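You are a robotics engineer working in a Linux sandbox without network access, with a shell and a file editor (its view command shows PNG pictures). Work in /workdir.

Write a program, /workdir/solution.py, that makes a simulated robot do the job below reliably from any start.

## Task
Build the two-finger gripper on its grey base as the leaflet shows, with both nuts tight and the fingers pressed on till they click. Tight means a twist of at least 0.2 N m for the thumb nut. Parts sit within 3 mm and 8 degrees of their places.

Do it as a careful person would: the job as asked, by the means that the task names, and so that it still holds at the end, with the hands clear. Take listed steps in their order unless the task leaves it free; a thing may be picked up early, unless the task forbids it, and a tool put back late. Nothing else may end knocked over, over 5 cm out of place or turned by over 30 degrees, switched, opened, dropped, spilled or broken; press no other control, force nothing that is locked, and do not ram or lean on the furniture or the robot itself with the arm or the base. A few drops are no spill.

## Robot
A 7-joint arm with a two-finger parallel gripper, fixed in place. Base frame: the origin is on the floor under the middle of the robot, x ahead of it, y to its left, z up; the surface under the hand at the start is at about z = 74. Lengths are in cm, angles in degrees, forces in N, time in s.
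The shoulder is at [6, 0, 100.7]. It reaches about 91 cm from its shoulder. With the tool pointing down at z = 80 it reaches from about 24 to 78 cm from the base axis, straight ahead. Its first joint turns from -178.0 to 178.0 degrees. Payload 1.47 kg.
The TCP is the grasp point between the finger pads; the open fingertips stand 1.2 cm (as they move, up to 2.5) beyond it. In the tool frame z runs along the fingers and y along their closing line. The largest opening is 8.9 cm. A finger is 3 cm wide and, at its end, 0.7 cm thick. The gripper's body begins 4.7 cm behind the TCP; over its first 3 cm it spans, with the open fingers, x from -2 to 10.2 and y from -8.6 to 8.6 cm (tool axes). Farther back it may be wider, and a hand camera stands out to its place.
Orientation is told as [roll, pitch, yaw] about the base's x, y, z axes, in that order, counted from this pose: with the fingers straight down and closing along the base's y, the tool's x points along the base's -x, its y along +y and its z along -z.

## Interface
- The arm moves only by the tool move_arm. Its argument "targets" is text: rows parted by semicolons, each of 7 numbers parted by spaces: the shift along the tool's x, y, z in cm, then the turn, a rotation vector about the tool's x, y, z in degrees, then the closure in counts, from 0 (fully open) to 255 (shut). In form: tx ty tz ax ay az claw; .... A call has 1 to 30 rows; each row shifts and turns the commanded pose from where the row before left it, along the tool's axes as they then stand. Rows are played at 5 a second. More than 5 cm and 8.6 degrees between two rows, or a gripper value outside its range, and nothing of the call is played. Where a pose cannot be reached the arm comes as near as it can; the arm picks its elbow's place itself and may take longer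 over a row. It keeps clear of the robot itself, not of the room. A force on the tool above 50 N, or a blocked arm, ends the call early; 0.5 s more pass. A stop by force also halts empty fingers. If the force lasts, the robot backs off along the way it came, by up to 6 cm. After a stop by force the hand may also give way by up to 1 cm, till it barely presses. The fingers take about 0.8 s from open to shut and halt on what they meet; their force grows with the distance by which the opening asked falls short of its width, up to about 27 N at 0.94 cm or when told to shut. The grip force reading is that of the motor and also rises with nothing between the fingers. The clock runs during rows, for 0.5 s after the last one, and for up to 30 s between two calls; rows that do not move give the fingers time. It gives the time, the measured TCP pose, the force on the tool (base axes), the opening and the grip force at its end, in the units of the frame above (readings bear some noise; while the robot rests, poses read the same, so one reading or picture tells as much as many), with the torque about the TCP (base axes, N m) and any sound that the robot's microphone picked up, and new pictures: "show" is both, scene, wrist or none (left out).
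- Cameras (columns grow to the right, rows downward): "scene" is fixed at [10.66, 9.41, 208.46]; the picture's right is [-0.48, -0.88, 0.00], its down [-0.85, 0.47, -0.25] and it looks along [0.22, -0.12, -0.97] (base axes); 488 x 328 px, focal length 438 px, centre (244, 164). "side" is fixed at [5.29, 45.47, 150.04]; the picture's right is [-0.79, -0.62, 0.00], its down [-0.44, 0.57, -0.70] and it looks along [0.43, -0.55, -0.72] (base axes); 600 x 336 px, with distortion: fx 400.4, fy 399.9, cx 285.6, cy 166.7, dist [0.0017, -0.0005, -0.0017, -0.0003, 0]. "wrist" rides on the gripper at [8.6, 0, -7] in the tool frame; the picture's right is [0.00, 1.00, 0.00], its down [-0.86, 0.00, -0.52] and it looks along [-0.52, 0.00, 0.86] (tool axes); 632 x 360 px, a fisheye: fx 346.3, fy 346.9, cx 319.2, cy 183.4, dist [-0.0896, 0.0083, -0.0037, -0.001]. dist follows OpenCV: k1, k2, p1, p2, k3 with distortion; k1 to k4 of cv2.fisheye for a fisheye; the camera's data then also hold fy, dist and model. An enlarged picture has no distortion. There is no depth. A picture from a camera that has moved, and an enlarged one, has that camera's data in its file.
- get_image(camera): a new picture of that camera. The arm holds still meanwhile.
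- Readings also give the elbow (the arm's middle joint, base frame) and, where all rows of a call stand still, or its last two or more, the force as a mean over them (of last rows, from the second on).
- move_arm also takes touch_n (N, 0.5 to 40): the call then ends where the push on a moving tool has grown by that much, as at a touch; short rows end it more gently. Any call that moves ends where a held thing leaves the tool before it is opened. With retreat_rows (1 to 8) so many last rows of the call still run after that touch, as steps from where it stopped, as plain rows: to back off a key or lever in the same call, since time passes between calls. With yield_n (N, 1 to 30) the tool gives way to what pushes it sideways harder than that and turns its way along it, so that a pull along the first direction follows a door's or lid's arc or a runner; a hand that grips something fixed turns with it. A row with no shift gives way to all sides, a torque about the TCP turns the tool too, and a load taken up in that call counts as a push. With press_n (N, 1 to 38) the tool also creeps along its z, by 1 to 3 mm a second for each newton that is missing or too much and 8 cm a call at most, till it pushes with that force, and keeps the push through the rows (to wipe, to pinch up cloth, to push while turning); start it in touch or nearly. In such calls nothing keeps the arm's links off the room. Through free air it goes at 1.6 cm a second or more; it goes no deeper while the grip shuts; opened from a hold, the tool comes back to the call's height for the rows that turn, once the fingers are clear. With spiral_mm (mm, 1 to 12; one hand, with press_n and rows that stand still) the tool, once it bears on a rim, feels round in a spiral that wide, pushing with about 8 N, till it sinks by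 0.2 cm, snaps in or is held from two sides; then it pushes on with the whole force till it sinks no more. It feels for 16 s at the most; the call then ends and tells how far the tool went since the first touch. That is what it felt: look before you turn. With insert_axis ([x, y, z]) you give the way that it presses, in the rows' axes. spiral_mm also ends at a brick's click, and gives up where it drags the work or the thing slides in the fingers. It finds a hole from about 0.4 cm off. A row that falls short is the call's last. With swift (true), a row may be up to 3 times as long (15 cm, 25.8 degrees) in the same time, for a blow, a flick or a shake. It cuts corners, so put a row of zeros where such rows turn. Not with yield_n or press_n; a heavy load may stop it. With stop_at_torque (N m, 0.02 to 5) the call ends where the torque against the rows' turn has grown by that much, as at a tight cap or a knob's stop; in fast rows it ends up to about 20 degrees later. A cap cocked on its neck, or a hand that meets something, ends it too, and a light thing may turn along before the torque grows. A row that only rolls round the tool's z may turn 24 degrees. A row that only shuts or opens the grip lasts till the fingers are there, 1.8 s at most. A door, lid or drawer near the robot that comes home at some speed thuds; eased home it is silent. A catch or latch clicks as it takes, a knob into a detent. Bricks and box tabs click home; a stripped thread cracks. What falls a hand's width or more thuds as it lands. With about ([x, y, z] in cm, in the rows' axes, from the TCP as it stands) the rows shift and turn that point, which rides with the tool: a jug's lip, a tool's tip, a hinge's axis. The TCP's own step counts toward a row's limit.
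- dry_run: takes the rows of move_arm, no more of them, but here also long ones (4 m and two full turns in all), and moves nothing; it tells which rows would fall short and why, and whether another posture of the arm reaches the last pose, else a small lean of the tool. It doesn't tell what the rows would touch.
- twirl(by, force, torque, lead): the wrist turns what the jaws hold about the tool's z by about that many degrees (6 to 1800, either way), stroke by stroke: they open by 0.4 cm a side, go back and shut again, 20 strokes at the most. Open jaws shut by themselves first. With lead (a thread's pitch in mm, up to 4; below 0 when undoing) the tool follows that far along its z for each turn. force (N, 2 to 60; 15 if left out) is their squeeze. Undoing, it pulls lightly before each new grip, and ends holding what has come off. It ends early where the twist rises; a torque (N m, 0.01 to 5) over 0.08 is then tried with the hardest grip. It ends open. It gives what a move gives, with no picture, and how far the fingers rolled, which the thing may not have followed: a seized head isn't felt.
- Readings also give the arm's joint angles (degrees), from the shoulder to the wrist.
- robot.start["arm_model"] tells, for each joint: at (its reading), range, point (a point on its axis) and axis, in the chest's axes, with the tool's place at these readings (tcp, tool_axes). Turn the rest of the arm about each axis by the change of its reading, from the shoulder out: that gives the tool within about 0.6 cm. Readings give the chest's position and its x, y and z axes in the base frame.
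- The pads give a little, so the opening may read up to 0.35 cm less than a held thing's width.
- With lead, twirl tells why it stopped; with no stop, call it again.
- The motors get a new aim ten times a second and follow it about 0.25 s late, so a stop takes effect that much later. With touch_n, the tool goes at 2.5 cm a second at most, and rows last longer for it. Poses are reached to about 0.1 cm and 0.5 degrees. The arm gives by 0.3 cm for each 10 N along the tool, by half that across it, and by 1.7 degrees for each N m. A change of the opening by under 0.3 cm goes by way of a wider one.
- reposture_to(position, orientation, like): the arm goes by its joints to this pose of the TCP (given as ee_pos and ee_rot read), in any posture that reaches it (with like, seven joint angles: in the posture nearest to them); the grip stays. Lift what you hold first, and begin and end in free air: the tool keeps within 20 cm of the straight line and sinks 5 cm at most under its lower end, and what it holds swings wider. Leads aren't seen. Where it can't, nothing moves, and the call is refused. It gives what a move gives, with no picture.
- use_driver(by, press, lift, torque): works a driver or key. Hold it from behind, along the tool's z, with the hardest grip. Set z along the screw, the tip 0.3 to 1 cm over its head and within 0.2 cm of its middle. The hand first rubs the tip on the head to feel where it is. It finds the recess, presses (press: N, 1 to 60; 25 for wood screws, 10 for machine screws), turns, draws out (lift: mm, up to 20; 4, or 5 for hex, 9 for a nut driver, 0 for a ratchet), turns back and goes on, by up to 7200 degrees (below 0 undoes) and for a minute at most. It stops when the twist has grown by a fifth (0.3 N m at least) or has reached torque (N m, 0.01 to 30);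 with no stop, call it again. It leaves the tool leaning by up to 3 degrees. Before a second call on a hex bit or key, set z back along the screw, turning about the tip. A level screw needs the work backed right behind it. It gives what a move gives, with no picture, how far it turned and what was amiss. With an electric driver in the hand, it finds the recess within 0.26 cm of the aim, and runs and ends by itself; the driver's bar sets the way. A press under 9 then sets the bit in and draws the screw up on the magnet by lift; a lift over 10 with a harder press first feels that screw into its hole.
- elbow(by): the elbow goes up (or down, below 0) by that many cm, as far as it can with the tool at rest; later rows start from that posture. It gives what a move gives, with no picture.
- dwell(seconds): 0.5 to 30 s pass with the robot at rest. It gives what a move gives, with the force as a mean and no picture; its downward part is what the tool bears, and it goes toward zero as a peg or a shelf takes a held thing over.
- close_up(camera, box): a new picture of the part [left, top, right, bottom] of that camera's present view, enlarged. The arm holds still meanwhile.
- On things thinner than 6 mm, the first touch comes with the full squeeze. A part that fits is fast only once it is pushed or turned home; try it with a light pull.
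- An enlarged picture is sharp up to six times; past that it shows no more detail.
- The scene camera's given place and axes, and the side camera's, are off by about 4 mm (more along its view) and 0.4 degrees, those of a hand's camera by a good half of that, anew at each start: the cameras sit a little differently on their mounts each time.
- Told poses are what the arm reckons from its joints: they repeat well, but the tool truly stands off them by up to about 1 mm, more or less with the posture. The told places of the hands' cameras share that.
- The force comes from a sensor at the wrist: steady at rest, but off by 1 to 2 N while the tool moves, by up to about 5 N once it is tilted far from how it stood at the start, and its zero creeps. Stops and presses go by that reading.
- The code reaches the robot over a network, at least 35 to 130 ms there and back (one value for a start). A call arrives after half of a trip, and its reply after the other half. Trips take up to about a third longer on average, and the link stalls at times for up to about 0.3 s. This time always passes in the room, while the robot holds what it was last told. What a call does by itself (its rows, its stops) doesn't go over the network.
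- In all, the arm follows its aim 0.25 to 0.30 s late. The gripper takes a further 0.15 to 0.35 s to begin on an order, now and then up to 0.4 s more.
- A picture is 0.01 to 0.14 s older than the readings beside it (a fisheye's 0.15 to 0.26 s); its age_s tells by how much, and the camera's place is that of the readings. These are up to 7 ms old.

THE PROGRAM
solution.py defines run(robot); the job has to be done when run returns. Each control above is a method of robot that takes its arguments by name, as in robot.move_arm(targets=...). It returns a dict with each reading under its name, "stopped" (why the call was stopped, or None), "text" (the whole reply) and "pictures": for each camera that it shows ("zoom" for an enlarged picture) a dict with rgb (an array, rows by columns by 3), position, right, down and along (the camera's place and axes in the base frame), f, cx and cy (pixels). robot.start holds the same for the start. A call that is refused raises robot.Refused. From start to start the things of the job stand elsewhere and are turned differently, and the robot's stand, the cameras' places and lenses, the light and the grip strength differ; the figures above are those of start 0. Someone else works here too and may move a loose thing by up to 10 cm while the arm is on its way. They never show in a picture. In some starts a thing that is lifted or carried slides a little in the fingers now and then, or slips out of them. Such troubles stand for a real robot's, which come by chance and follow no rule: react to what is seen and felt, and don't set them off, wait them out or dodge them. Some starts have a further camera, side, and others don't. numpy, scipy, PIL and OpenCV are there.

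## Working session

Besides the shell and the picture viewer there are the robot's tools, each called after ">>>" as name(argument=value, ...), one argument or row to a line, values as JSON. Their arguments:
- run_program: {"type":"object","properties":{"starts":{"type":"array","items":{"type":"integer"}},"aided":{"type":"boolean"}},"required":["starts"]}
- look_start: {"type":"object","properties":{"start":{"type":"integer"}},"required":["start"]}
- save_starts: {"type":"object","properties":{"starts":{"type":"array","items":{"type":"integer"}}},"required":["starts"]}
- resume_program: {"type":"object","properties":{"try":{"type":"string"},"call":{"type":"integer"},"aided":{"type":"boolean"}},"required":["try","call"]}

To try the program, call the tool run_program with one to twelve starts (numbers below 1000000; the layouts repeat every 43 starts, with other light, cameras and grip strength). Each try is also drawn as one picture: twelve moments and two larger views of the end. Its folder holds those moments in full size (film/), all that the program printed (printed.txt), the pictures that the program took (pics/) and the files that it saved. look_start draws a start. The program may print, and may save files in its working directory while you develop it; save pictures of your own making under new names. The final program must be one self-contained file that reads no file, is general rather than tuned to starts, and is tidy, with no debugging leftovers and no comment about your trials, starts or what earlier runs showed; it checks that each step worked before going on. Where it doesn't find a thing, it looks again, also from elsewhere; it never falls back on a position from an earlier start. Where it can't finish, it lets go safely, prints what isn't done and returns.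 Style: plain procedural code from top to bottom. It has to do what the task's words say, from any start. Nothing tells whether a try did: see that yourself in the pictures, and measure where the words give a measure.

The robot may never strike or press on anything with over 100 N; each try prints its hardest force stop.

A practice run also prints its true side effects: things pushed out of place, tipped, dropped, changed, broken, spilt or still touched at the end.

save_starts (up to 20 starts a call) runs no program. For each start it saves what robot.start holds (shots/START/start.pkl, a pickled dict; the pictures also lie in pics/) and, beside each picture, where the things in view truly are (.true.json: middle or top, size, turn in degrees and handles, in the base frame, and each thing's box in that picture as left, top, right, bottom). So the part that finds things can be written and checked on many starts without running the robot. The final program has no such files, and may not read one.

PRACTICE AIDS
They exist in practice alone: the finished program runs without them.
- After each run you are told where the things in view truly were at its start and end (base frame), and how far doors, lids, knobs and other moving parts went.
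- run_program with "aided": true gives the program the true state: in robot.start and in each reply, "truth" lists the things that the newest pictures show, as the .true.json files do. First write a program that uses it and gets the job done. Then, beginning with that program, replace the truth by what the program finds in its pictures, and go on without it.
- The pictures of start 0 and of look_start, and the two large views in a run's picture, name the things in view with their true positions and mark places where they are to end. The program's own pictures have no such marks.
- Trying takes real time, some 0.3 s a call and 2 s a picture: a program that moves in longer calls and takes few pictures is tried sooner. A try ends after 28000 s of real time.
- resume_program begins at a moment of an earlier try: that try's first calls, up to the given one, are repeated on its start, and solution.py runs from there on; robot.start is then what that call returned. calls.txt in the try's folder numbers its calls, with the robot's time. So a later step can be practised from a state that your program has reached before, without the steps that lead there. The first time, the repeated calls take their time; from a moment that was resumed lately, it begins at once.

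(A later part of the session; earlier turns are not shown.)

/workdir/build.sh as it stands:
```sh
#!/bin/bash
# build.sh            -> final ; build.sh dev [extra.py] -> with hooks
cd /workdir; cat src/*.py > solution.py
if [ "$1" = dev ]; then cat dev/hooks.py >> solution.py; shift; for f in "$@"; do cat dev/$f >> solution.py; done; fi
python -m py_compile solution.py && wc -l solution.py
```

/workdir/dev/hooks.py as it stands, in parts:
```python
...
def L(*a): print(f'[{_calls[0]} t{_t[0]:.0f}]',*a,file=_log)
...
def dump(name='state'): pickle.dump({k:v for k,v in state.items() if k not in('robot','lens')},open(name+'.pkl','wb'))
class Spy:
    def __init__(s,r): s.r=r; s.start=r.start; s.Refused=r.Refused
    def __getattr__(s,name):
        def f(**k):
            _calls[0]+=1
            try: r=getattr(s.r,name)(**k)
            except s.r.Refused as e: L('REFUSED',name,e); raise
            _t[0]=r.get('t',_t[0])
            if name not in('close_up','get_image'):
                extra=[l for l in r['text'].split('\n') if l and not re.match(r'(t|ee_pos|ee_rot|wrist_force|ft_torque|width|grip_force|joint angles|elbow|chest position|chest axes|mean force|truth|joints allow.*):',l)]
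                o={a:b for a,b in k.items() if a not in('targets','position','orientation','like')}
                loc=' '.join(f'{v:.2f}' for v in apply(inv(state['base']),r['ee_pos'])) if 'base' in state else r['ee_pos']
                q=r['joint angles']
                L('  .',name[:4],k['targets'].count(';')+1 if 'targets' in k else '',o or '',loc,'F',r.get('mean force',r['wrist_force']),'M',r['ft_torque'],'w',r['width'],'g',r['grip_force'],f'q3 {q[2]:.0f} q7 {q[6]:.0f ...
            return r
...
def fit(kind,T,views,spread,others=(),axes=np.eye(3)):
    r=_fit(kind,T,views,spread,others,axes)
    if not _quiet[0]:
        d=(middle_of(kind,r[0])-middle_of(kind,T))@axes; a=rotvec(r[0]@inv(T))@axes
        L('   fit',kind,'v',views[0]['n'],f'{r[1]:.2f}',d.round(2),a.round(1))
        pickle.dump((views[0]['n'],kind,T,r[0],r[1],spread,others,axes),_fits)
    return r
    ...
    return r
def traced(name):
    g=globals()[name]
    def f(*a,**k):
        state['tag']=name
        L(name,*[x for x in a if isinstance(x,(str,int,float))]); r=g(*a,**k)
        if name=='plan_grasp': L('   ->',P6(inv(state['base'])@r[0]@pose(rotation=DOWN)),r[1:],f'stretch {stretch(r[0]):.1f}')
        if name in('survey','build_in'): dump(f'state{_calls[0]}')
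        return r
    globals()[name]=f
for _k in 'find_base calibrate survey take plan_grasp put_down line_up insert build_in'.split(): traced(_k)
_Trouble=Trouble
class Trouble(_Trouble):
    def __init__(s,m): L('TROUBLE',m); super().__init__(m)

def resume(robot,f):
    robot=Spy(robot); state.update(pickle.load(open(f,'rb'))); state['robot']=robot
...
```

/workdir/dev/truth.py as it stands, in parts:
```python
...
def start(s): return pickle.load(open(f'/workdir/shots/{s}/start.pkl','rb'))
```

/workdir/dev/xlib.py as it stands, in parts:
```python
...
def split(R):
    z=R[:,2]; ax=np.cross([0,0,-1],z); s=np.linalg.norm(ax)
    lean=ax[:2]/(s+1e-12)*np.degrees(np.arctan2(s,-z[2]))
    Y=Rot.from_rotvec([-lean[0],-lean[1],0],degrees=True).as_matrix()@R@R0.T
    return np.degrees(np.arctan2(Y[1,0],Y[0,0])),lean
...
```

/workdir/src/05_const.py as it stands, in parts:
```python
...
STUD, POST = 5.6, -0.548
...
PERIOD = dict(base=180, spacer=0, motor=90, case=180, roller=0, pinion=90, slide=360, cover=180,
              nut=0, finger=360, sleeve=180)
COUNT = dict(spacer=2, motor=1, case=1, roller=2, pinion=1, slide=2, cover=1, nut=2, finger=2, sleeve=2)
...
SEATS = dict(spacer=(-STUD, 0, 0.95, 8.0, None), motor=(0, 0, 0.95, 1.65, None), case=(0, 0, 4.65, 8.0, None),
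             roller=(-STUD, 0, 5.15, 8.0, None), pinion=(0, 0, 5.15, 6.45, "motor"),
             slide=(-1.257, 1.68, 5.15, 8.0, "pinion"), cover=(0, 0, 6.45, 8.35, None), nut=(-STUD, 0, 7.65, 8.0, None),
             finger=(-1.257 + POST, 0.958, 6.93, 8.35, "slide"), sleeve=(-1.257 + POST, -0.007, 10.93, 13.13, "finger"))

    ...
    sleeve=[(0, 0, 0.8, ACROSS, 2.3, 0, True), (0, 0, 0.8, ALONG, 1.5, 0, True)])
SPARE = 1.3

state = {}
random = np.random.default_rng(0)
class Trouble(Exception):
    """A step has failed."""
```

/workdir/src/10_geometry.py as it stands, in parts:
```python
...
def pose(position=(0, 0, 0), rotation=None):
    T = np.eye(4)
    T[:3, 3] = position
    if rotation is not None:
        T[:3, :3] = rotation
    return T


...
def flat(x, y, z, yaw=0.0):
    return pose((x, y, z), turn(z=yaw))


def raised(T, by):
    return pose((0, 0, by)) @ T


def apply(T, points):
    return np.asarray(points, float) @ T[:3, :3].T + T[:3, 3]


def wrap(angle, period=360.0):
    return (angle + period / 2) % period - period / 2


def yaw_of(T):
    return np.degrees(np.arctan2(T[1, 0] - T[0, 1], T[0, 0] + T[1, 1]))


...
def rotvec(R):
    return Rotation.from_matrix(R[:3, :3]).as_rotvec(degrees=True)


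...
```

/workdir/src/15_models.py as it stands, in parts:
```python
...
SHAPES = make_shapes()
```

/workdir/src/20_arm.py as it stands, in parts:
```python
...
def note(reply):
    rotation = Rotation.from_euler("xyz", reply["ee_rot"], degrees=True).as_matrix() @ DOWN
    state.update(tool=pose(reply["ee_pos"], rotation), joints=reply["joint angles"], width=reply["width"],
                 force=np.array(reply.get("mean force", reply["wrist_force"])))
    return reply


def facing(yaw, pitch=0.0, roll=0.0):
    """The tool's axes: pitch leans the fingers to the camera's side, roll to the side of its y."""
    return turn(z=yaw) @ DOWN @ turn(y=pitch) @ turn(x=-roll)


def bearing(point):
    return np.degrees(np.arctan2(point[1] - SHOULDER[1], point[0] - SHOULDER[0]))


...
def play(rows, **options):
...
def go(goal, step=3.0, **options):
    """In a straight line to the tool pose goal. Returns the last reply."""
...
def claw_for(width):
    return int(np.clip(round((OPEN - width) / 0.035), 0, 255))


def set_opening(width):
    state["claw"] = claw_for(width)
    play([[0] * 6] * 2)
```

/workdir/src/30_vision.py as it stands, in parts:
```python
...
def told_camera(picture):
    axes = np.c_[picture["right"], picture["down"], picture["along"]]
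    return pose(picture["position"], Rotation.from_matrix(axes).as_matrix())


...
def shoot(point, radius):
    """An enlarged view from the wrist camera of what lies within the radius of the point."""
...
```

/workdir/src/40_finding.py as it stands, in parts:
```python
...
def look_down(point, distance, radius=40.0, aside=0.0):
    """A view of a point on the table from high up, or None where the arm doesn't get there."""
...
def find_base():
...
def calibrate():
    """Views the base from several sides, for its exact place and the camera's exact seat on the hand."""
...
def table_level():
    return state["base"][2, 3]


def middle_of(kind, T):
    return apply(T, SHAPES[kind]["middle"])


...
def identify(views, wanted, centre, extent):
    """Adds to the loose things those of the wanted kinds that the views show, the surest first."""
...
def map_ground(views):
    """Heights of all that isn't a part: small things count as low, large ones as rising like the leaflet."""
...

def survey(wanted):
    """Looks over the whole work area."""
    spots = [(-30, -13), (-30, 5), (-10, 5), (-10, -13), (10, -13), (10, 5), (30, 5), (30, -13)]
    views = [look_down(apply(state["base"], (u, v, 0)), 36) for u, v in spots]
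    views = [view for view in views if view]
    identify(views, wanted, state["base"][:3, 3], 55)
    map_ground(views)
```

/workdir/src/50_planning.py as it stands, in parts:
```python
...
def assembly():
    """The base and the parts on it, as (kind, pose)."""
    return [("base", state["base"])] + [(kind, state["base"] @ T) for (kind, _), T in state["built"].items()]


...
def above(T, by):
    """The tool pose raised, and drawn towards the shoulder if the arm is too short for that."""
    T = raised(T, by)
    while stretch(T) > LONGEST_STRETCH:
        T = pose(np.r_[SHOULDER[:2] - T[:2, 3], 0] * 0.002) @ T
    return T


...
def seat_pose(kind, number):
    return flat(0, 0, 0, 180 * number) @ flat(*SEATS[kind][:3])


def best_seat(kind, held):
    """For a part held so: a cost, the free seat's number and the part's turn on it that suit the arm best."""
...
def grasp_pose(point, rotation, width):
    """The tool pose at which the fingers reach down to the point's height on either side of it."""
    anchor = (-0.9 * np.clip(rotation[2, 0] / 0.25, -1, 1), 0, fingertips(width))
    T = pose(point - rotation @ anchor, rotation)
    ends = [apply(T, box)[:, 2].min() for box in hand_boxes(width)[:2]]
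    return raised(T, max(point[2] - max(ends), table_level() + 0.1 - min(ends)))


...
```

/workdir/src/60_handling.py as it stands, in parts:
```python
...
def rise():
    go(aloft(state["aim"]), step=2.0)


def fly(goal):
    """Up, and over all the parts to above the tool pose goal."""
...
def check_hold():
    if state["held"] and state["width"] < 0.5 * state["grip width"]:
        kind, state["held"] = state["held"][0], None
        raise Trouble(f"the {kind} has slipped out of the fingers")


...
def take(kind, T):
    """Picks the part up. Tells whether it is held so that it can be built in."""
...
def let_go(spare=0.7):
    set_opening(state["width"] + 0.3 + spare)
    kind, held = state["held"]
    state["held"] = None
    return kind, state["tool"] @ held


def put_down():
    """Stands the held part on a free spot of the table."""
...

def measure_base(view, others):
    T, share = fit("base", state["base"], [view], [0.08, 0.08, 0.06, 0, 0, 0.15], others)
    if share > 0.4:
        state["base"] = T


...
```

View /tmp/a.png

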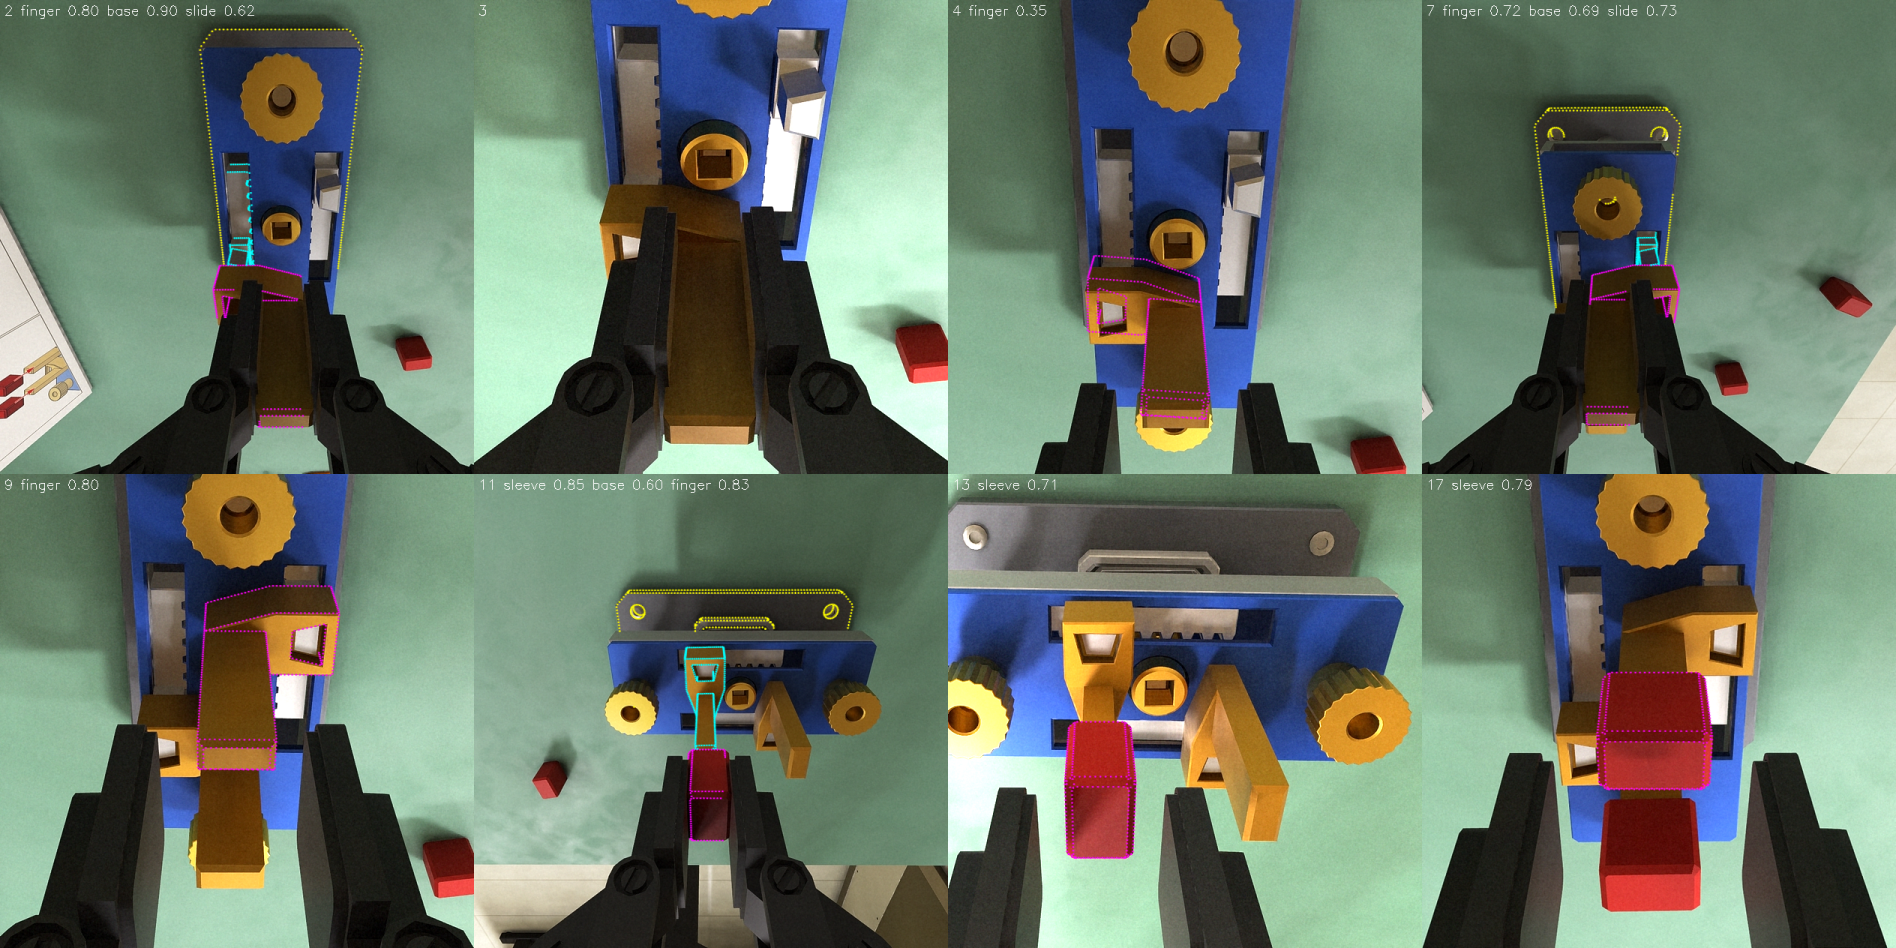

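View /workdir/runs/019_start9/film.png

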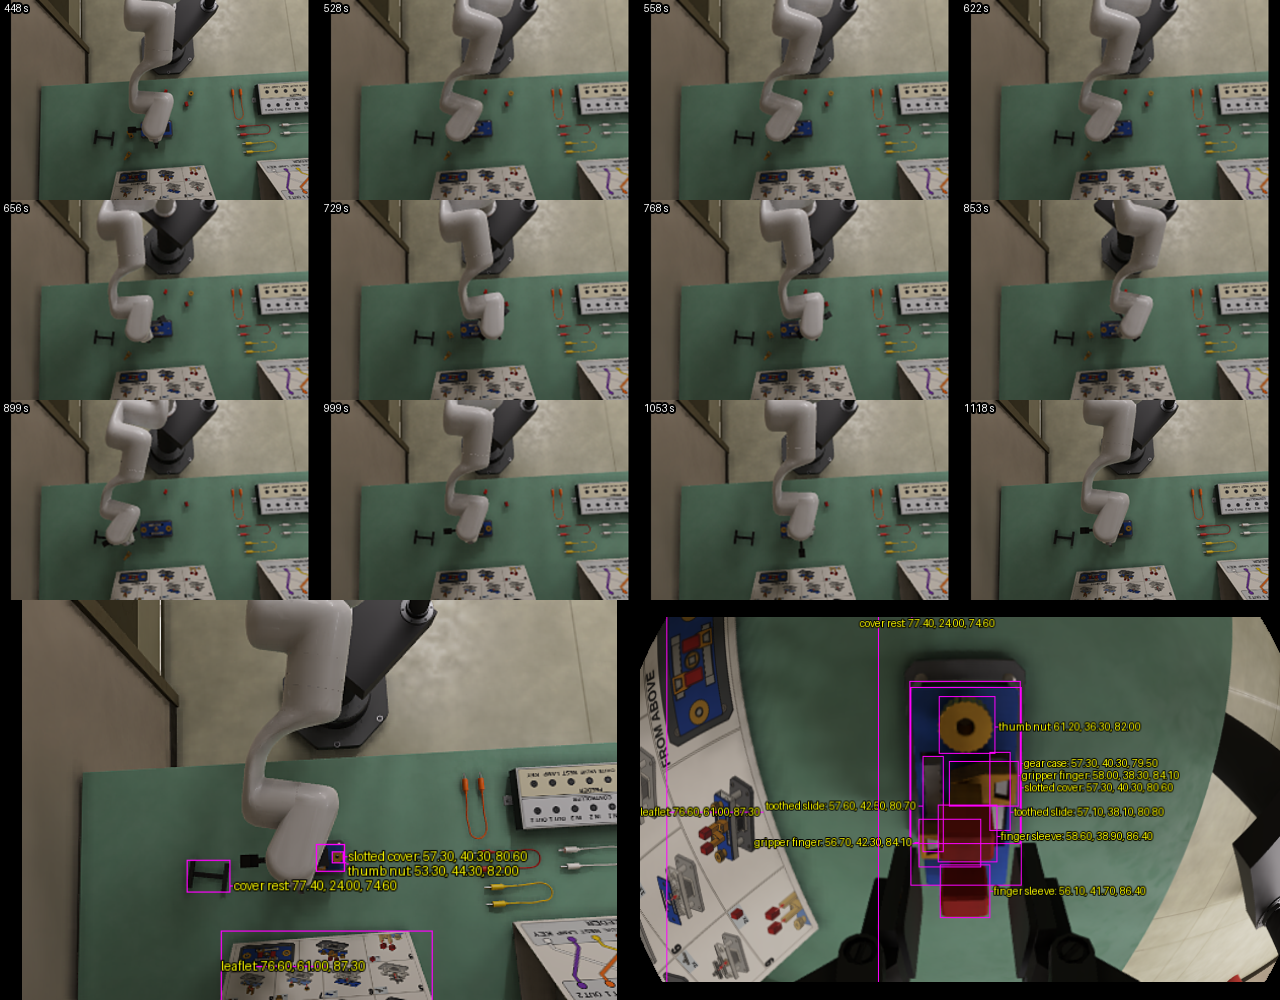

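```bash
cd /workdir
python - <<'E'
import re
def sub(p,a,b):
    s=open(p).read(); assert a in s,(p,a); open(p,'w').write(s.replace(a,b))
sub('src/05_const.py','finger=(-1.257 + POST, 0.958, 6.93, 8.35, "slide"), sleeve=(-1.257 + POST, -0.007, 10.93, 13.13, "finger"))',
 'finger=(-1.257 + POST, 0.958, 7.0, 8.35, "slide"), sleeve=(-1.257 + POST, -0.007, 11.17, 13.2, "finger"))')
sub('src/05_const.py',"nut=(-STUD, 0, 7.65, 8.0, None)","nut=(-STUD, 0, 6.85, 8.0, None)")
sub('src/05_const.py',"SPARE = 1.3\n","SPARE = 1.3\nTHREAD_LENGTH, TIGHT = 0.8, 0.2\n")
sub('src/20_arm.py','''force=np.array(reply.get("mean force", reply["wrist_force"])))
''','''twist=reply["ft_torque"][2], heard=state.get("heard", "") + str(reply.get("heard", "")))
''')
p='src/60_handling.py'; s=open(p).read()
s=s[:s.index('def measure_base(')]
open(p,'w').write(s)
E
cat > src/62_building.py <<'E'
# ---------------------------------------------------------------- building in

def held_pose():
    return state["tool"] @ state["held"][1]


def measure_base(view, load=()):
    """Updates the base's place from the view, going by the uppermost plate on it."""
    kind = next((kind for kind in ("cover", "case") if (kind, 0) in state["built"]), "base")
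    seat = seat_pose(kind, 0) if kind in SEATS else np.eye(4)
    others = [thing for thing in assembly() if thing[0] != kind] + list(load)
    T, share = fit(kind, state["base"] @ seat, [view], [0.08, 0.08, 0.02, 0, 0, 0.15], others)
    if share > 0.4:
        state["base"] = T @ inv(seat)


def measure_built(view, key, load=()):
    """Updates a built part's place from the view. Tells whether the view shows it there."""
    kind, T = key[0], state["base"] @ state["built"][key]
    others = [thing for thing in assembly() if not np.allclose(thing[1], T) or thing[0] != kind] + list(load)
    T, share = fit(kind, T, [view], [0.1, 0.1, 0.04, 0, 0, 1.5 * bool(PERIOD[kind])], others)
    if share > 0.45:
        state["built"][key] = inv(state["base"]) @ T
    return share > 0.45


def exact_seat(kind, number, view, load):
    """The seat in the base's frame, following the part that carries it."""
    seat, carrier = seat_pose(kind, number), SEATS[kind][4]
    if not carrier:
        return raised(seat, THREAD_LENGTH if kind == "nut" else 0)
    key = carrier, number % COUNT[carrier]
    measure_built(view, key, load)
    T, nominal = state["built"][key], seat_pose(*key)
    drift = flat(*T[:2, 3], nominal[2, 3], yaw_of(T)) @ inv(nominal)
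    if kind == "slide":
        meshing = seat[:3, 1] * 1.2
        drift = pose((apply(drift, meshing) - meshing) * (1, 0.5, 0))
    return drift @ seat


def measure_held():
    """Updates the held part's pose in the fingers from a new view, which it returns."""
    check_hold()
    kind, tool = state["held"][0], state["tool"]
    view = shoot(middle_of(kind, held_pose()), max(6.5, SHAPES[kind]["radius"] + 2))
    spin, axes = bool(PERIOD[kind]), tool[:3, :3]
    T, share = fit(kind, held_pose(), [view], [0.35, 0.08, 0.35, 0.7, 5, 2 * spin], assembly(), axes)
    near, near_share = fit(kind, held_pose(), [view], [0.1, 0.06, 0.06, 0.3, 0.7, 1.5 * spin], assembly(), axes)
    if near_share > share - 0.04:
        T, share = near, near_share
    if share < 0.4:
        raise Trouble(f"the {kind} doesn't show properly in the fingers")
    state["held"] = kind, inv(tool) @ T
    return view


def line_up(number, yaw):
    """Brings the held part exactly over its seat. Returns the pose in which it is to sit."""
    kind = state["held"][0]
    seat = state["base"] @ seat_pose(kind, number) @ flat(0, 0, 0, yaw)

    def over_seat(by):
        return raised(seat, table_level() + SEATS[kind][3] + by - seat[2, 3]) @ inv(state["held"][1])

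    fly(over_seat(0.6))
    for _ in range(4):
        hover = over_seat(0.6)
        go(hover, step=1.0, touch_n=6)
        view = measure_held()
        load = [(kind, held_pose())]
        measure_base(view, load)
        seat = state["base"] @ exact_seat(kind, number, view, load) @ flat(0, 0, 0, yaw)
        change = inv(hover) @ over_seat(0.6)
        if norm(change[:3, 3]) < 0.25 and norm(rotvec(change)) < 2:
            break
    go(over_seat(0.3), step=0.3, touch_n=5)
    return seat


def gap_over(seat):
    return held_pose()[2, 3] - seat[2, 3]


def insert(seat):
    """Lowers the held part until it sits, feeling for the way in where it catches."""
    goal = seat @ inv(state["held"][1])
    for attempt in range(4):
        go(raised(goal, -0.35), step=0.2, touch_n=6)
        check_hold()
        if attempt:
            measure_held()
        if gap_over(seat) < 0.2:
            return
        play([[0] * 6] * 2, press_n=9, spiral_mm=2.5)
        state["aim"] = pose(state["tool"][:3, 3], goal[:3, :3])
        goal = raised(state["aim"], -gap_over(seat))
    raise Trouble(f"the {state['held'][0]} doesn't go in")


def press_home():
    """Presses the held finger on until it clicks or withstands a light pull."""
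    for force in (10, 18, 28, None):
        if "snap" in state["heard"] or "click" in state["heard"]:
            return
        home = state["aim"]
        if go(raised(home, 0.5), step=0.1, touch_n=2.5)["stopped"]:
            return
        if force:
            go(raised(home, -0.08 * force), step=0.1, touch_n=force)
    raise Trouble("the finger doesn't click")


def start_thread():
    """Gives the held nut its first turn on the stud and leaves it there."""
    note(state["robot"].twirl(by=450, lead=1.25))
    state.update(aim=state["tool"], claw=claw_for(3.9), held=None)


def build_in():
    """Puts the held part in its place. Returns the seat's number."""
    kind = state["held"][0]
    _, number, yaw = best_seat(*state["held"])
    seat = line_up(number, yaw)
    state["heard"] = ""
    insert(seat)
    if kind == "finger":
        press_home()
    T, level = inv(state["base"]) @ held_pose() @ flat(0, 0, 0, -yaw), seat[2, 3] - table_level()
    if kind == "nut":
        start_thread()
    else:
        let_go()
    state["built"][kind, number] = flat(*T[:2, 3], level - 0.16 * (kind == "nut"), yaw_of(T))
    rise()
    view = shoot(middle_of(kind, seat), max(6.5, SHAPES[kind]["radius"] + 2))
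    if not measure_built(view, (kind, number)):
        print("not seen", kind)
    return number


E
cat > src/65_fasten.py <<'E'
def roll(by, **options):
    """Turns the hand about its own axis. Tells whether it was stopped."""
    count = int(abs(by) // 24) + 1
    stopped = play([[0, 0, 0, 0, 0, by / count]] * count, **options)["stopped"]
    aim = state["aim"]
    state["aim"] = aim @ flat(0, 0, 0, yaw_of(inv(aim) @ state["tool"]) if stopped else by)
    return bool(stopped)


def stroke(twist):
    """Takes a new grip on the nut and turns it clockwise, up to that twist. Tells whether that was reached."""
    set_opening(3.4)
    roll(-135 - state["joints"][6])
    zero = state["twist"]
    set_opening(0)
    return roll(270, stop_at_torque=max(0.02, twist - (state["twist"] - zero)))


def tighten(number):
    """Runs the nut down and tightens it; the fingers slip round its knurl well before the thread could strip."""
    seat = state["base"] @ seat_pose("nut", number)
    tool = grasp_pose(apply(seat, (0, 0, 1.0)), facing(bearing(seat[:3, 3]) + 180), 2.55)
    fly(tool)
    play([[0] * 6])
    view = shoot(middle_of("nut", seat), 6.5)
    measure_base(view)
    measure_built(view, ("nut", number))
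    tool[:2, 3] = (state["base"] @ state["built"]["nut", number])[:2, 3]
    if go(tool, step=0.5, touch_n=5)["stopped"]:
        raise Trouble("the fingers don't get round the nut")
    snug = any(stroke(0.1) for _ in range(12))
    for _ in range(6 if snug else 0):
        stroke(0.4)
    tight = snug and any(stroke(TIGHT + 0.02) for _ in range(12))
    set_opening(3.4)
    roll(-state["joints"][6])
    rise()
    state["built"]["nut", number][2, 3] = SEATS["nut"][2]
    if not tight or not measure_built(shoot(middle_of("nut", seat), 6.5), ("nut", number)):
        print("a nut doesn't get tight")


E
cat > src/70_run.py <<'E'
# ---------------------------------------------------------------- the job

def find_again(kind):
    """Looks for a part that isn't where it was: first round there, then all over the work area."""
    near = np.r_[state["last place"][:2], table_level()]
    views = [view for view in (look_down(near, 30, aside=aside) for aside in (-25, 25)) if view]
    if views:
        identify(views, [kind], near, 15)
    if not count_loose(kind) + count_built(kind) == COUNT[kind]:
        identify(overview(), [kind], state["base"][:3, 3], 55)


def count_loose(kind):
    return sum(thing[0] == kind for thing in state["loose"])


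def count_built(kind):
    return sum(key[0] == kind for key in state["built"])


def fetch(kind):
    """Gets a part of this kind into the fingers, fit for building in."""
    for _ in range(3):
        if count_loose(kind) + count_built(kind) < COUNT[kind]:
            find_again(kind)
        things = [thing for thing in state["loose"] if thing[0] == kind]
        if not things:
            raise Trouble(f"a {kind} is nowhere to be seen")
        thing = min(things, key=lambda thing: norm(thing[1][:2, 3] - state["base"][:2, 3]))
        state["loose"] = [other for other in state["loose"] if other is not thing]
        state["last place"] = middle_of(*thing)
        if take(*thing):
            return
        put_down()
    raise Trouble(f"the {kind} can't be gripped well")


def install(kind):
    """Fetches a part of this kind and builds it in, starting afresh when a step fails."""
    for attempts_left in range(4, -1, -1):
        try:
            if state["held"]:
                put_down()
            fetch(kind)
            return build_in()
        except Trouble as trouble:
            if not attempts_left:
                raise
            print(f"Trying again: {trouble}.")
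            rise()


def run(robot):
    note(robot.start)
    lens = robot.start["pictures"]["wrist"]
    state.update(robot=robot, claw=0, aim=state["tool"], lens=lens, mount=inv(state["tool"]) @ told_camera(lens),
                 correction=np.eye(4), loose=[], built={}, held=None)
    try:
        state["base"] = find_base()
        calibrate()
        survey()
        for kind in SEATS:
            for _ in range(COUNT[kind]):
                number = install(kind)
                if kind == "nut":
                    tighten(number)
        print("The gripper is built.")
    except Trouble as trouble:
        print(f"Not done: {trouble}.")
    go(above(state["aim"], 10))
E
python - <<'E'
def sub(p,a,b):
    s=open(p).read(); assert a in s,(p,a); open(p,'w').write(s.replace(a,b))
p='/workdir/src/40_finding.py'; s=open(p).read()
s=s[:s.index('def survey(')]+'''def overview():
    """Views of the whole work area."""
    spots = [(-30, -13), (-30, 5), (-10, 5), (-10, -13), (10, -13), (10, 5), (30, 5), (30, -13)]
    return [view for view in (look_down(apply(state["base"], (u, v, 0)), 36) for u, v in spots) if view]


def survey():
    views = overview()
    identify(views, [kind for kind in COUNT for _ in range(COUNT[kind])], state["base"][:3, 3], 55)
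    map_ground(views)
    state["last place"] = state["base"][:3, 3]


'''
open(p,'w').write(s)
p='/workdir/dev/hooks.py'
sub(p,"'find_base calibrate survey take plan_grasp put_down line_up insert build_in'","'find_base calibrate survey take plan_grasp put_down line_up insert build_in tighten find_again press_home'")
sub(p,"if name in('survey','build_in'): dump(f'state{_calls[0]}')","if name in('survey','build_in','tighten'): dump(f'state{_calls[0]}')\n        if name in('build_in','tighten'): tr(_kind[0])\n        if name=='take': _kind[0]=a[0]")
sub(p,"def traced(name):","""_kind=['']; _truth=[[]]
_N={'gear motor':'motor','gear case':'case','brass pinion':'pinion','slotted cover':'cover','spacer tube':'spacer','guide roller':'roller','toothed slide':'slide','finger sleeve':'sleeve','thumb nut':'nut','gripper finger':'finger'}
def tr(kind):
    for t in _truth[0]:
        if _N.get(t['name'])==kind: L('TRUTH',kind,apply(inv(state['base']),t['centre']).round(2),'yaw',round(wrap(t['yaw']-yaw_of(state['base'])),1),'tilt',t['tilt'],t['foot_top_z'])
def traced(name):""")
sub(p,"            _t[0]=r.get('t',_t[0])\n","            _t[0]=r.get('t',_t[0]); _truth[0]=r.get('truth') or _truth[0]\n")
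sub(p,"def __init__(s,m): L('TROUBLE',m); super().__init__(m)","def __init__(s,m):\n        L('TROUBLE',m); super().__init__(m); dump(f'trouble{_calls[0]}')\n        if 'base' in state: tr(_kind[0])")
sub(p,"extra=[l","extra=[l.split('; the commanded')[0].replace('the force on the tool changed by as much as was asked','touch') for_ l")
sub(p,"for_ l for l","for l")
open(p,'a').write('''
_run=run
def run(robot):
    import resource
    _run(Spy(robot)); L('END rss',resource.getrusage(0).ru_maxrss//1000,'cpu',round(time.process_time()))
''')
E
./build.sh dev; grep -n "extra=" dev/hooks.py; free -m
```

```text
1267 solution.py
16:                extra=[l.split('; the commanded')[0].replace('the force on the tool changed by as much as was asked','touch') for l in r['text'].split('\n') if l and not re.match(r'(t|ee_pos|ee_rot|wrist_force|ft_torque|width|grip_force|joint angles|elbow|chest position|chest axes|mean force|truth|joints allow.*):',l)]
               total        used        free      shared  buff/cache   available
Mem:            3984         297        3748          13         126        3687
Swap:              0           0           0
```

>>> run_program(
  starts=[0,1,2,4,5,6,7,8],
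  aided=true,
)

```text
start 0: the program ran to its end; ended at 999 s after 471 calls; force stops 0; side effects: none; picture: runs/020_start0/film.png
truly, at the start (base frame, cm): gear motor middle [61.8, -15.0, 76.8], turned -93.0 degrees; gear case middle [61.6, 15.8, 74.9], turned 13.0 degrees; brass pinion middle [44.3, -19.1, 75.1], turned -131.0 degrees; slotted cover middle [54.4, -25.8, 75.4], turned -96.0 degrees; spacer tube middle [28.5, 17.3, 75.8], turned 135.0 degrees; guide roller middle [37.7, 23.5, 74.6], turned 5.0 degrees; toothed slide middle [33.6, -36.7, 75.6], turned -146.0 degrees; finger sleeve middle [40.3, -4.2, 75.2], turned -68.0 degrees; spacer tube middle [40.2, 7.3, 75.8], turned -48.0 degrees; guide roller middle [34.7, 17.1, 74.6], turned 66.0 degrees; toothed slide middle [28.3, -13.9, 75.6], turned -42.0 degrees; finger sleeve middle [34.8, 7.1, 75.2], turned -102.0 degrees; thumb nut middle [46.9, 5.2, 75.2], turned 7.0 degrees; gripper finger middle [40.7, -10.7, 77.1], turned -28.0 degrees; thumb nut middle [38.9, 11.8, 75.2], turned -31.0 degrees; gripper finger middle [58.7, -5.3, 77.1], turned -157.0 degrees
truly, at the end (base frame, cm): gear motor middle [49.0, -7.0, 77.8], turned -89.0 degrees; gear case middle [49.0, -7.0, 79.5], turned -90.0 degrees; brass pinion middle [49.0, -7.0, 80.3], turned -85.0 degrees; slotted cover middle [49.0, -7.0, 80.6], turned -90.0 degrees; spacer tube middle [49.0, -1.4, 76.8], turned -166.0 degrees; guide roller middle [49.0, -12.6, 79.7], turned -100.0 degrees; toothed slide middle [47.3, -8.4, 80.7], turned 90.0 degrees; finger sleeve middle [49.1, -5.1, 86.4], turned 91.0 degrees; spacer tube middle [49.0, -12.6, 76.8], turned 147.0 degrees; guide roller middle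 [49.0, -1.4, 79.8], turned 101.0 degrees; toothed slide middle [50.8, -5.6, 80.8], turned -90.0 degrees; finger sleeve middle [49.0, -8.9, 86.4], turned -90.0 degrees; thumb nut middle [49.0, -12.6, 82.0], turned 129.0 degrees; gripper finger middle [48.1, -8.9, 84.1], turned 90.0 degrees; thumb nut middle [49.0, -1.4, 82.0], turned 21.0 degrees; gripper finger middle [50.0, -5.1, 84.1], turned -89.0 degrees
Trying again: the fingers don't close properly on the roller.
The gripper is built.

start 1: the program ran to its end; ended at 966 s after 461 calls; force stops 0; side effects: none; picture: runs/020_start1/film.png
truly, at the start (base frame, cm): gear motor middle [55.1, 21.9, 76.8], turned 22.0 degrees; gear case middle [46.7, 49.5, 74.9], turned -43.0 degrees; brass pinion middle [41.1, 41.4, 75.1], turned -3.0 degrees; slotted cover middle [68.5, 26.6, 75.4], turned -25.0 degrees; spacer tube middle [18.1, 47.4, 75.8], turned 45.0 degrees; guide roller middle [42.9, 16.1, 74.6], turned 171.0 degrees; toothed slide middle [56.9, 3.4, 75.6], turned 114.0 degrees; finger sleeve middle [39.8, 32.3, 75.2], turned -74.0 degrees; spacer tube middle [38.1, 35.9, 75.8], turned 60.0 degrees; guide roller middle [46.9, 26.2, 74.6], turned 46.0 degrees; toothed slide middle [60.3, 38.4, 75.6], turned 71.0 degrees; finger sleeve middle [38.1, 25.8, 75.2], turned -12.0 degrees; thumb nut middle [30.9, 37.7, 75.2], turned 2.0 degrees; gripper finger middle [35.2, 20.4, 77.1], turned -3.0 degrees; thumb nut middle [47.9, 20.8, 75.2], turned -122.0 degrees; gripper finger middle [74.3, 8.1, 77.1], turned 76.0 degrees
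truly, at the end (base frame, cm): gear motor middle [50.3, 33.2, 77.8], turned 45.0 degrees; gear case middle [50.2, 33.2, 79.5], turned 135.0 degrees; brass pinion middle [50.2, 33.2, 80.3], turned -133.0 degrees; slotted cover middle [50.2, 33.3, 80.6], turned -45.0 degrees; spacer tube middle [46.2, 37.2, 76.8], turned 105.0 degrees; guide roller middle [46.2, 37.2, 79.7], turned -84.0 degrees; toothed slide middle [50.0, 31.1, 80.8], turned 136.0 degrees; finger sleeve middle [49.0, 34.6, 86.4], turned 134.0 degrees; spacer tube middle [54.2, 29.2, 76.8], turned -90.0 degrees; guide roller middle [54.1, 29.3, 79.8], turned -59.0 degrees; toothed slide middle [50.6, 35.3, 80.7], turned -45.0 degrees; finger sleeve middle [51.6, 32.0, 86.4], turned -43.0 degrees; thumb nut middle [46.2, 37.2, 82.0], turned -11.0 degrees; gripper finger middle [49.6, 35.2, 84.1], turned -46.0 degrees; thumb nut middle [54.2, 29.3, 82.0], turned -149.0 degrees; gripper finger middle [50.9, 31.3, 84.1], turned 137.0 degrees
Trying again: the slide has slipped out of the fingers.
Trying again: the nut has slipped out of the fingers.
The gripper is built.

start 2: the program ran to its end; ended at 456 s after 242 calls; force stops 0; side effects: none; picture: runs/020_start2/film.png
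truly, at the start (base frame, cm): gear motor middle [53.4, 63.9, 76.8], turned 131.0 degrees; gear case middle [31.8, 67.4, 74.9], turned -149.0 degrees; brass pinion middle [44.5, 36.4, 75.1], turned 17.0 degrees; slotted cover middle [68.7, 42.6, 75.4], turned -39.0 degrees; spacer tube middle [38.8, 53.9, 75.8], turned 58.0 degrees; guide roller middle [64.0, 22.4, 74.6], turned 6.0 degrees; toothed slide middle [49.7, 31.0, 75.6], turned 98.0 degrees; finger sleeve middle [34.6, 51.6, 75.2], turned -20.0 degrees; spacer tube middle [27.1, 56.0, 75.8], turned -42.0 degrees; guide roller middle [13.6, 58.1, 74.6], turned 127.0 degrees; toothed slide middle [38.3, 33.2, 75.6], turned -56.0 degrees; finger sleeve middle [30.0, 46.1, 75.2], turned -70.0 degrees; thumb nut middle [43.0, 42.6, 75.2], turned 7.0 degrees; gripper finger middle [73.0, 16.7, 77.1], turned -135.0 degrees; thumb nut middle [37.8, 62.4, 75.2], turned 75.0 degrees; gripper finger middle [17.6, 51.0, 77.1], turned 32.0 degrees
truly, at the end (base frame, cm): gear motor middle [50.3, 47.4, 77.8], turned -135.0 degrees; gear case middle [50.2, 47.4, 79.5], turned -45.0 degrees; brass pinion middle [50.3, 47.4, 80.3], turned 136.0 degrees; slotted cover middle [72.2, 47.4, 74.9], turned -38.0 degrees; spacer tube middle [46.2, 51.4, 76.8], turned 164.0 degrees; guide roller middle [46.3, 51.3, 79.8], turned 125.0 degrees; toothed slide middle [50.6, 49.5, 80.8], turned -45.0 degrees; finger sleeve middle [34.6, 51.6, 75.2], turned -20.0 degrees; spacer tube middle [54.2, 43.4, 76.8], turned -162.0 degrees; guide roller middle [54.1, 43.4, 79.8], turned -10.0 degrees; toothed slide middle [50.0, 45.3, 80.8], turned 135.0 degrees; finger sleeve middle [30.0, 46.1, 75.2], turned -70.0 degrees; thumb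 nut middle [43.0, 42.6, 75.2], turned 7.0 degrees; gripper finger middle [73.0, 16.7, 77.1], turned -135.0 degrees; thumb nut middle [37.8, 62.4, 75.2], turned 75.0 degrees; gripper finger middle [17.6, 51.0, 77.1], turned 32.0 degrees
Trying again: the fingers don't close properly on the cover.
Trying again: the cover is out of reach.
Trying again: the cover is out of reach.
Trying again: the cover is out of reach.
Not done: the cover is out of reach.

start 4: the program ran to its end; ended at 965 s after 468 calls; force stops 0; side effects: none; picture: runs/020_start4/film.png
truly, at the start (base frame, cm): gear motor middle [52.4, 48.7, 76.8], turned -72.0 degrees; gear case middle [32.7, 61.5, 74.9], turned -143.0 degrees; brass pinion middle [65.3, 9.3, 75.1], turned -156.0 degrees; slotted cover middle [73.3, 29.4, 75.4], turned -79.0 degrees; spacer tube middle [35.3, 37.5, 75.8], turned -15.0 degrees; guide roller middle [33.0, 40.8, 74.6], turned 34.0 degrees; toothed slide middle [64.1, 22.1, 75.6], turned 72.0 degrees; finger sleeve middle [40.6, 25.2, 75.2], turned -29.0 degrees; spacer tube middle [27.3, 44.8, 75.8], turned -124.0 degrees; guide roller middle [16.8, 46.6, 74.6], turned -165.0 degrees; toothed slide middle [47.2, 16.3, 75.6], turned -168.0 degrees; finger sleeve middle [35.4, 25.6, 75.2], turned -23.0 degrees; thumb nut middle [39.8, 54.5, 75.2], turned 99.0 degrees; gripper finger middle [54.6, 19.2, 77.1], turned 68.0 degrees; thumb nut middle [43.0, 44.5, 75.2], turned -31.0 degrees; gripper finger middle [61.4, 41.0, 77.1], turned -48.0 degrees
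truly, at the end (base frame, cm): gear motor middle [53.8, 36.8, 77.8], turned 135.0 degrees; gear case middle [53.7, 36.8, 79.5], turned 135.0 degrees; brass pinion middle [53.8, 36.8, 80.3], turned 133.0 degrees; slotted cover middle [53.7, 36.7, 80.6], turned 135.0 degrees; spacer tube middle [57.7, 32.8, 76.8], turned -165.0 degrees; guide roller middle [57.7, 32.8, 79.8], turned -72.0 degrees; toothed slide middle [54.1, 38.8, 80.7], turned -45.0 degrees; finger sleeve middle [52.5, 38.1, 86.4], turned -45.0 degrees; spacer tube middle [49.7, 40.7, 76.8], turned -48.0 degrees; guide roller middle [49.8, 40.7, 79.7], turned -103.0 degrees; toothed slide middle [53.4, 34.6, 80.8], turned 135.0 degrees; finger sleeve middle [55.0, 35.4, 86.4], turned -46.0 degrees; thumb nut middle [49.8, 40.7, 82.0], turned 94.0 degrees; gripper finger middle [54.3, 34.8, 84.1], turned 134.0 degrees; thumb nut middle [57.7, 32.8, 82.0], turned 177.0 degrees; gripper finger middle [53.2, 38.7, 84.1], turned -45.0 degrees
Trying again: the fingers don't close properly on the cover.
Trying again: the fingers don't close properly on the cover.
The gripper is built.

start 5: the program ran to its end; ended at 984 s after 463 calls; force stops 0; side effects: none; picture: runs/020_start5/film.png
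truly, at the start (base frame, cm): gear motor middle [66.5, 29.3, 76.8], turned -149.0 degrees; gear case middle [47.0, 48.6, 74.9], turned 99.0 degrees; brass pinion middle [50.7, 9.4, 75.1], turned 74.0 degrees; slotted cover middle [76.2, 17.2, 75.4], turned -17.0 degrees; spacer tube middle [33.4, 44.6, 75.8], turned 14.0 degrees; guide roller middle [58.0, 15.7, 74.6], turned 155.0 degrees; toothed slide middle [63.8, -0.6, 75.6], turned -170.0 degrees; finger sleeve middle [49.3, 23.7, 75.2], turned -38.0 degrees; spacer tube middle [33.4, 58.3, 75.8], turned -148.0 degrees; guide roller middle [44.9, 20.8, 74.6], turned -88.0 degrees; toothed slide middle [52.7, 15.0, 75.6], turned -34.0 degrees; finger sleeve middle [33.5, 23.6, 75.2], turned -35.0 degrees; thumb nut middle [41.3, 12.5, 75.2], turned 120.0 degrees; gripper finger middle [41.6, 32.0, 77.1], turned -61.0 degrees; thumb nut middle [21.6, 36.2, 75.2], turned 73.0 degrees; gripper finger middle [63.0, 7.8, 77.1], turned 135.0 degrees
truly, at the end (base frame, cm): gear motor middle [53.8, 29.7, 77.8], turned 135.0 degrees; gear case middle [53.7, 29.7, 79.5], turned -45.0 degrees; brass pinion middle [53.8, 29.7, 80.3], turned 44.0 degrees; slotted cover middle [53.8, 29.7, 80.6], turned -45.0 degrees; spacer tube middle [57.7, 25.7, 76.8], turned -90.0 degrees; guide roller middle [49.8, 33.6, 79.8], turned -115.0 degrees; toothed slide middle [53.5, 27.5, 80.7], turned 135.0 degrees; finger sleeve middle [52.7, 30.8, 86.4], turned 138.0 degrees; spacer tube middle [49.8, 33.7, 76.8], turned -72.0 degrees; guide roller middle [57.7, 25.7, 79.7], turned -148.0 degrees; toothed slide middle [54.2, 31.7, 80.8], turned -45.0 degrees; finger sleeve middle [55.0, 28.4, 86.4], turned -44.0 degrees;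 thumb nut middle [57.7, 25.7, 82.0], turned 2.0 degrees; gripper finger middle [54.4, 27.7, 84.1], turned 136.0 degrees; thumb nut middle [49.8, 33.7, 82.0], turned 125.0 degrees; gripper finger middle [53.3, 31.5, 84.1], turned -41.0 degrees
Trying again: the case has slipped out of the fingers.
The gripper is built.

start 6: the program ran to its end; ended at 1064 s after 494 calls; force stops 0; side effects: none; picture: runs/020_start6/film.png
truly, at the start (base frame, cm): gear motor middle [43.5, 35.5, 76.8], turned 39.0 degrees; gear case middle [45.5, 56.1, 74.9], turned -49.0 degrees; brass pinion middle [59.3, 34.1, 75.1], turned 142.0 degrees; slotted cover middle [65.9, 38.0, 75.4], turned -55.0 degrees; spacer tube middle [18.5, 42.8, 75.8], turned -53.0 degrees; guide roller middle [56.8, 48.5, 74.6], turned 23.0 degrees; toothed slide middle [70.0, 18.9, 75.6], turned -175.0 degrees; finger sleeve middle [39.3, 28.0, 75.2], turned -42.0 degrees; spacer tube middle [39.7, 65.9, 75.8], turned 140.0 degrees; guide roller middle [32.9, 72.5, 74.6], turned -55.0 degrees; toothed slide middle [38.4, 23.4, 75.6], turned 130.0 degrees; finger sleeve middle [26.9, 41.9, 75.2], turned -40.0 degrees; thumb nut middle [33.9, 60.9, 75.2], turned 158.0 degrees; gripper finger middle [29.2, 47.4, 77.1], turned 66.0 degrees; thumb nut middle [35.2, 48.5, 75.2], turned 84.0 degrees; gripper finger middle [48.2, 24.3, 77.1], turned 95.0 degrees
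truly, at the end (base frame, cm): gear motor middle [46.6, 43.9, 77.8], turned 135.0 degrees; gear case middle [46.7, 43.8, 79.5], turned -45.0 degrees; brass pinion middle [46.6, 43.9, 80.3], turned -131.0 degrees; slotted cover middle [46.7, 43.8, 80.6], turned 135.0 degrees; spacer tube middle [50.7, 39.9, 76.8], turned -173.0 degrees; guide roller middle [42.7, 47.8, 79.8], turned 157.0 degrees; toothed slide middle [46.3, 41.7, 80.7], turned 135.0 degrees; finger sleeve middle [47.9, 42.5, 86.4], turned -45.0 degrees; spacer tube middle [42.7, 47.8, 76.8], turned -152.0 degrees; guide roller middle [50.6, 39.9, 79.7], turned -174.0 degrees; toothed slide middle [46.9, 46.1, 80.8], turned -45.0 degrees; finger sleeve middle [45.2, 45.4, 86.4], turned -48.0 degrees; thumb nut middle [50.6, 39.9, 82.0], turned -18.0 degrees; gripper finger middle [47.3, 41.9, 84.1], turned 135.0 degrees; thumb nut middle [42.7, 47.8, 82.0], turned 28.0 degrees; gripper finger middle [45.9, 46.0, 84.1], turned -48.0 degrees
Trying again: the fingers don't close properly on the nut.
The gripper is built.

start 7: the program ran to its end; ended at 942 s after 453 calls; force stops 0; side effects: none; picture: runs/020_start7/film.png
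truly, at the start (base frame, cm): gear motor middle [27.1, 46.4, 76.8], turned 44.0 degrees; gear case middle [35.9, 59.3, 74.9], turned -10.0 degrees; brass pinion middle [51.6, 9.3, 75.1], turned -6.0 degrees; slotted cover middle [58.9, 28.4, 75.4], turned -67.0 degrees; spacer tube middle [8.3, 55.3, 75.8], turned 118.0 degrees; guide roller middle [53.4, 38.4, 74.6], turned 58.0 degrees; toothed slide middle [47.9, 51.1, 75.6], turned -75.0 degrees; finger sleeve middle [36.5, 22.6, 75.2], turned -31.0 degrees; spacer tube middle [17.2, 46.6, 75.8], turned 161.0 degrees; guide roller middle [32.1, 41.2, 74.6], turned 160.0 degrees; toothed slide middle [38.2, 31.7, 75.6], turned 126.0 degrees; finger sleeve middle [24.0, 29.8, 75.2], turned -54.0 degrees; thumb nut middle [21.0, 35.0, 75.2], turned -7.0 degrees; gripper finger middle [31.4, 27.5, 77.1], turned -141.0 degrees; thumb nut middle [10.3, 43.6, 75.2], turned 75.0 degrees; gripper finger middle [52.6, 43.9, 77.1], turned -19.0 degrees
truly, at the end (base frame, cm): gear motor middle [43.2, 40.3, 77.8], turned 135.0 degrees; gear case middle [43.1, 40.3, 79.5], turned 135.0 degrees; brass pinion middle [43.2, 40.3, 80.3], turned 135.0 degrees; slotted cover middle [43.1, 40.3, 80.6], turned -45.0 degrees; spacer tube middle [47.1, 36.3, 76.8], turned -2.0 degrees; guide roller middle [47.1, 36.3, 79.8], turned 22.0 degrees; toothed slide middle [42.8, 38.2, 80.8], turned 135.0 degrees; finger sleeve middle [44.3, 39.1, 86.4], turned -43.0 degrees; spacer tube middle [39.1, 44.3, 76.8], turned -137.0 degrees; guide roller middle [39.2, 44.3, 79.7], turned 115.0 degrees; toothed slide middle [43.5, 42.4, 80.7], turned -45.0 degrees; finger sleeve middle [41.9, 41.6, 86.4], turned -46.0 degrees; thumb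 nut middle [39.2, 44.3, 82.0], turned -35.0 degrees; gripper finger middle [43.7, 38.4, 84.1], turned 137.0 degrees; thumb nut middle [47.1, 36.3, 82.0], turned -49.0 degrees; gripper finger middle [42.5, 42.3, 84.1], turned -45.0 degrees
Trying again: the fingers don't close properly on the case.
The gripper is built.

start 8: the program ran to its end; ended at 1004 s after 485 calls; force stops 0; side effects: none; picture: runs/020_start8/film.png
truly, at the start (base frame, cm): gear motor middle [53.6, 53.6, 76.8], turned 129.0 degrees; gear case middle [40.3, 59.9, 74.9], turned -101.0 degrees; brass pinion middle [24.2, 42.7, 75.1], turned -129.0 degrees; slotted cover middle [65.8, 31.9, 75.4], turned -54.0 degrees; spacer tube middle [58.1, 48.6, 75.8], turned 171.0 degrees; guide roller middle [14.6, 53.0, 74.6], turned -119.0 degrees; toothed slide middle [40.6, 28.5, 75.6], turned -2.0 degrees; finger sleeve middle [36.2, 39.4, 75.2], turned -8.0 degrees; spacer tube middle [25.8, 35.5, 75.8], turned -169.0 degrees; guide roller middle [57.7, 43.1, 74.6], turned -132.0 degrees; toothed slide middle [62.2, 13.7, 75.6], turned 30.0 degrees; finger sleeve middle [26.7, 46.8, 75.2], turned -28.0 degrees; thumb nut middle [28.1, 54.2, 75.2], turned -156.0 degrees; gripper finger middle [53.8, 32.9, 77.1], turned 115.0 degrees; thumb nut middle [32.9, 74.7, 75.2], turned 90.0 degrees; gripper finger middle [47.1, 14.2, 77.1], turned -111.0 degrees
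truly, at the end (base frame, cm): gear motor middle [46.7, 43.8, 77.8], turned -45.0 degrees; gear case middle [46.7, 43.8, 79.5], turned -45.0 degrees; brass pinion middle [46.7, 43.8, 80.3], turned -45.0 degrees; slotted cover middle [46.7, 43.8, 80.6], turned 135.0 degrees; spacer tube middle [42.7, 47.8, 76.8], turned -159.0 degrees; guide roller middle [50.6, 39.9, 79.7], turned 122.0 degrees; toothed slide middle [46.5, 41.7, 80.7], turned 136.0 degrees; finger sleeve middle [45.5, 45.1, 86.4], turned -46.0 degrees; spacer tube middle [50.7, 39.9, 76.8], turned 72.0 degrees; guide roller middle [42.7, 47.8, 79.8], turned -27.0 degrees; toothed slide middle [47.1, 45.9, 80.8], turned -45.0 degrees; finger sleeve middle [48.1, 42.5, 86.4], turned 136.0 degrees; thumb nut middle [42.7, 47.8, 82.0], turned -120.0 degrees; gripper finger middle [46.2, 45.7, 84.1], turned -46.0 degrees; thumb nut middle [50.6, 39.9, 82.0], turned -83.0 degrees; gripper finger middle [47.4, 41.9, 84.1], turned 136.0 degrees
Trying again: the motor has slipped out of the fingers.
Trying again: the slide has slipped out of the fingers.
The gripper is built.
```

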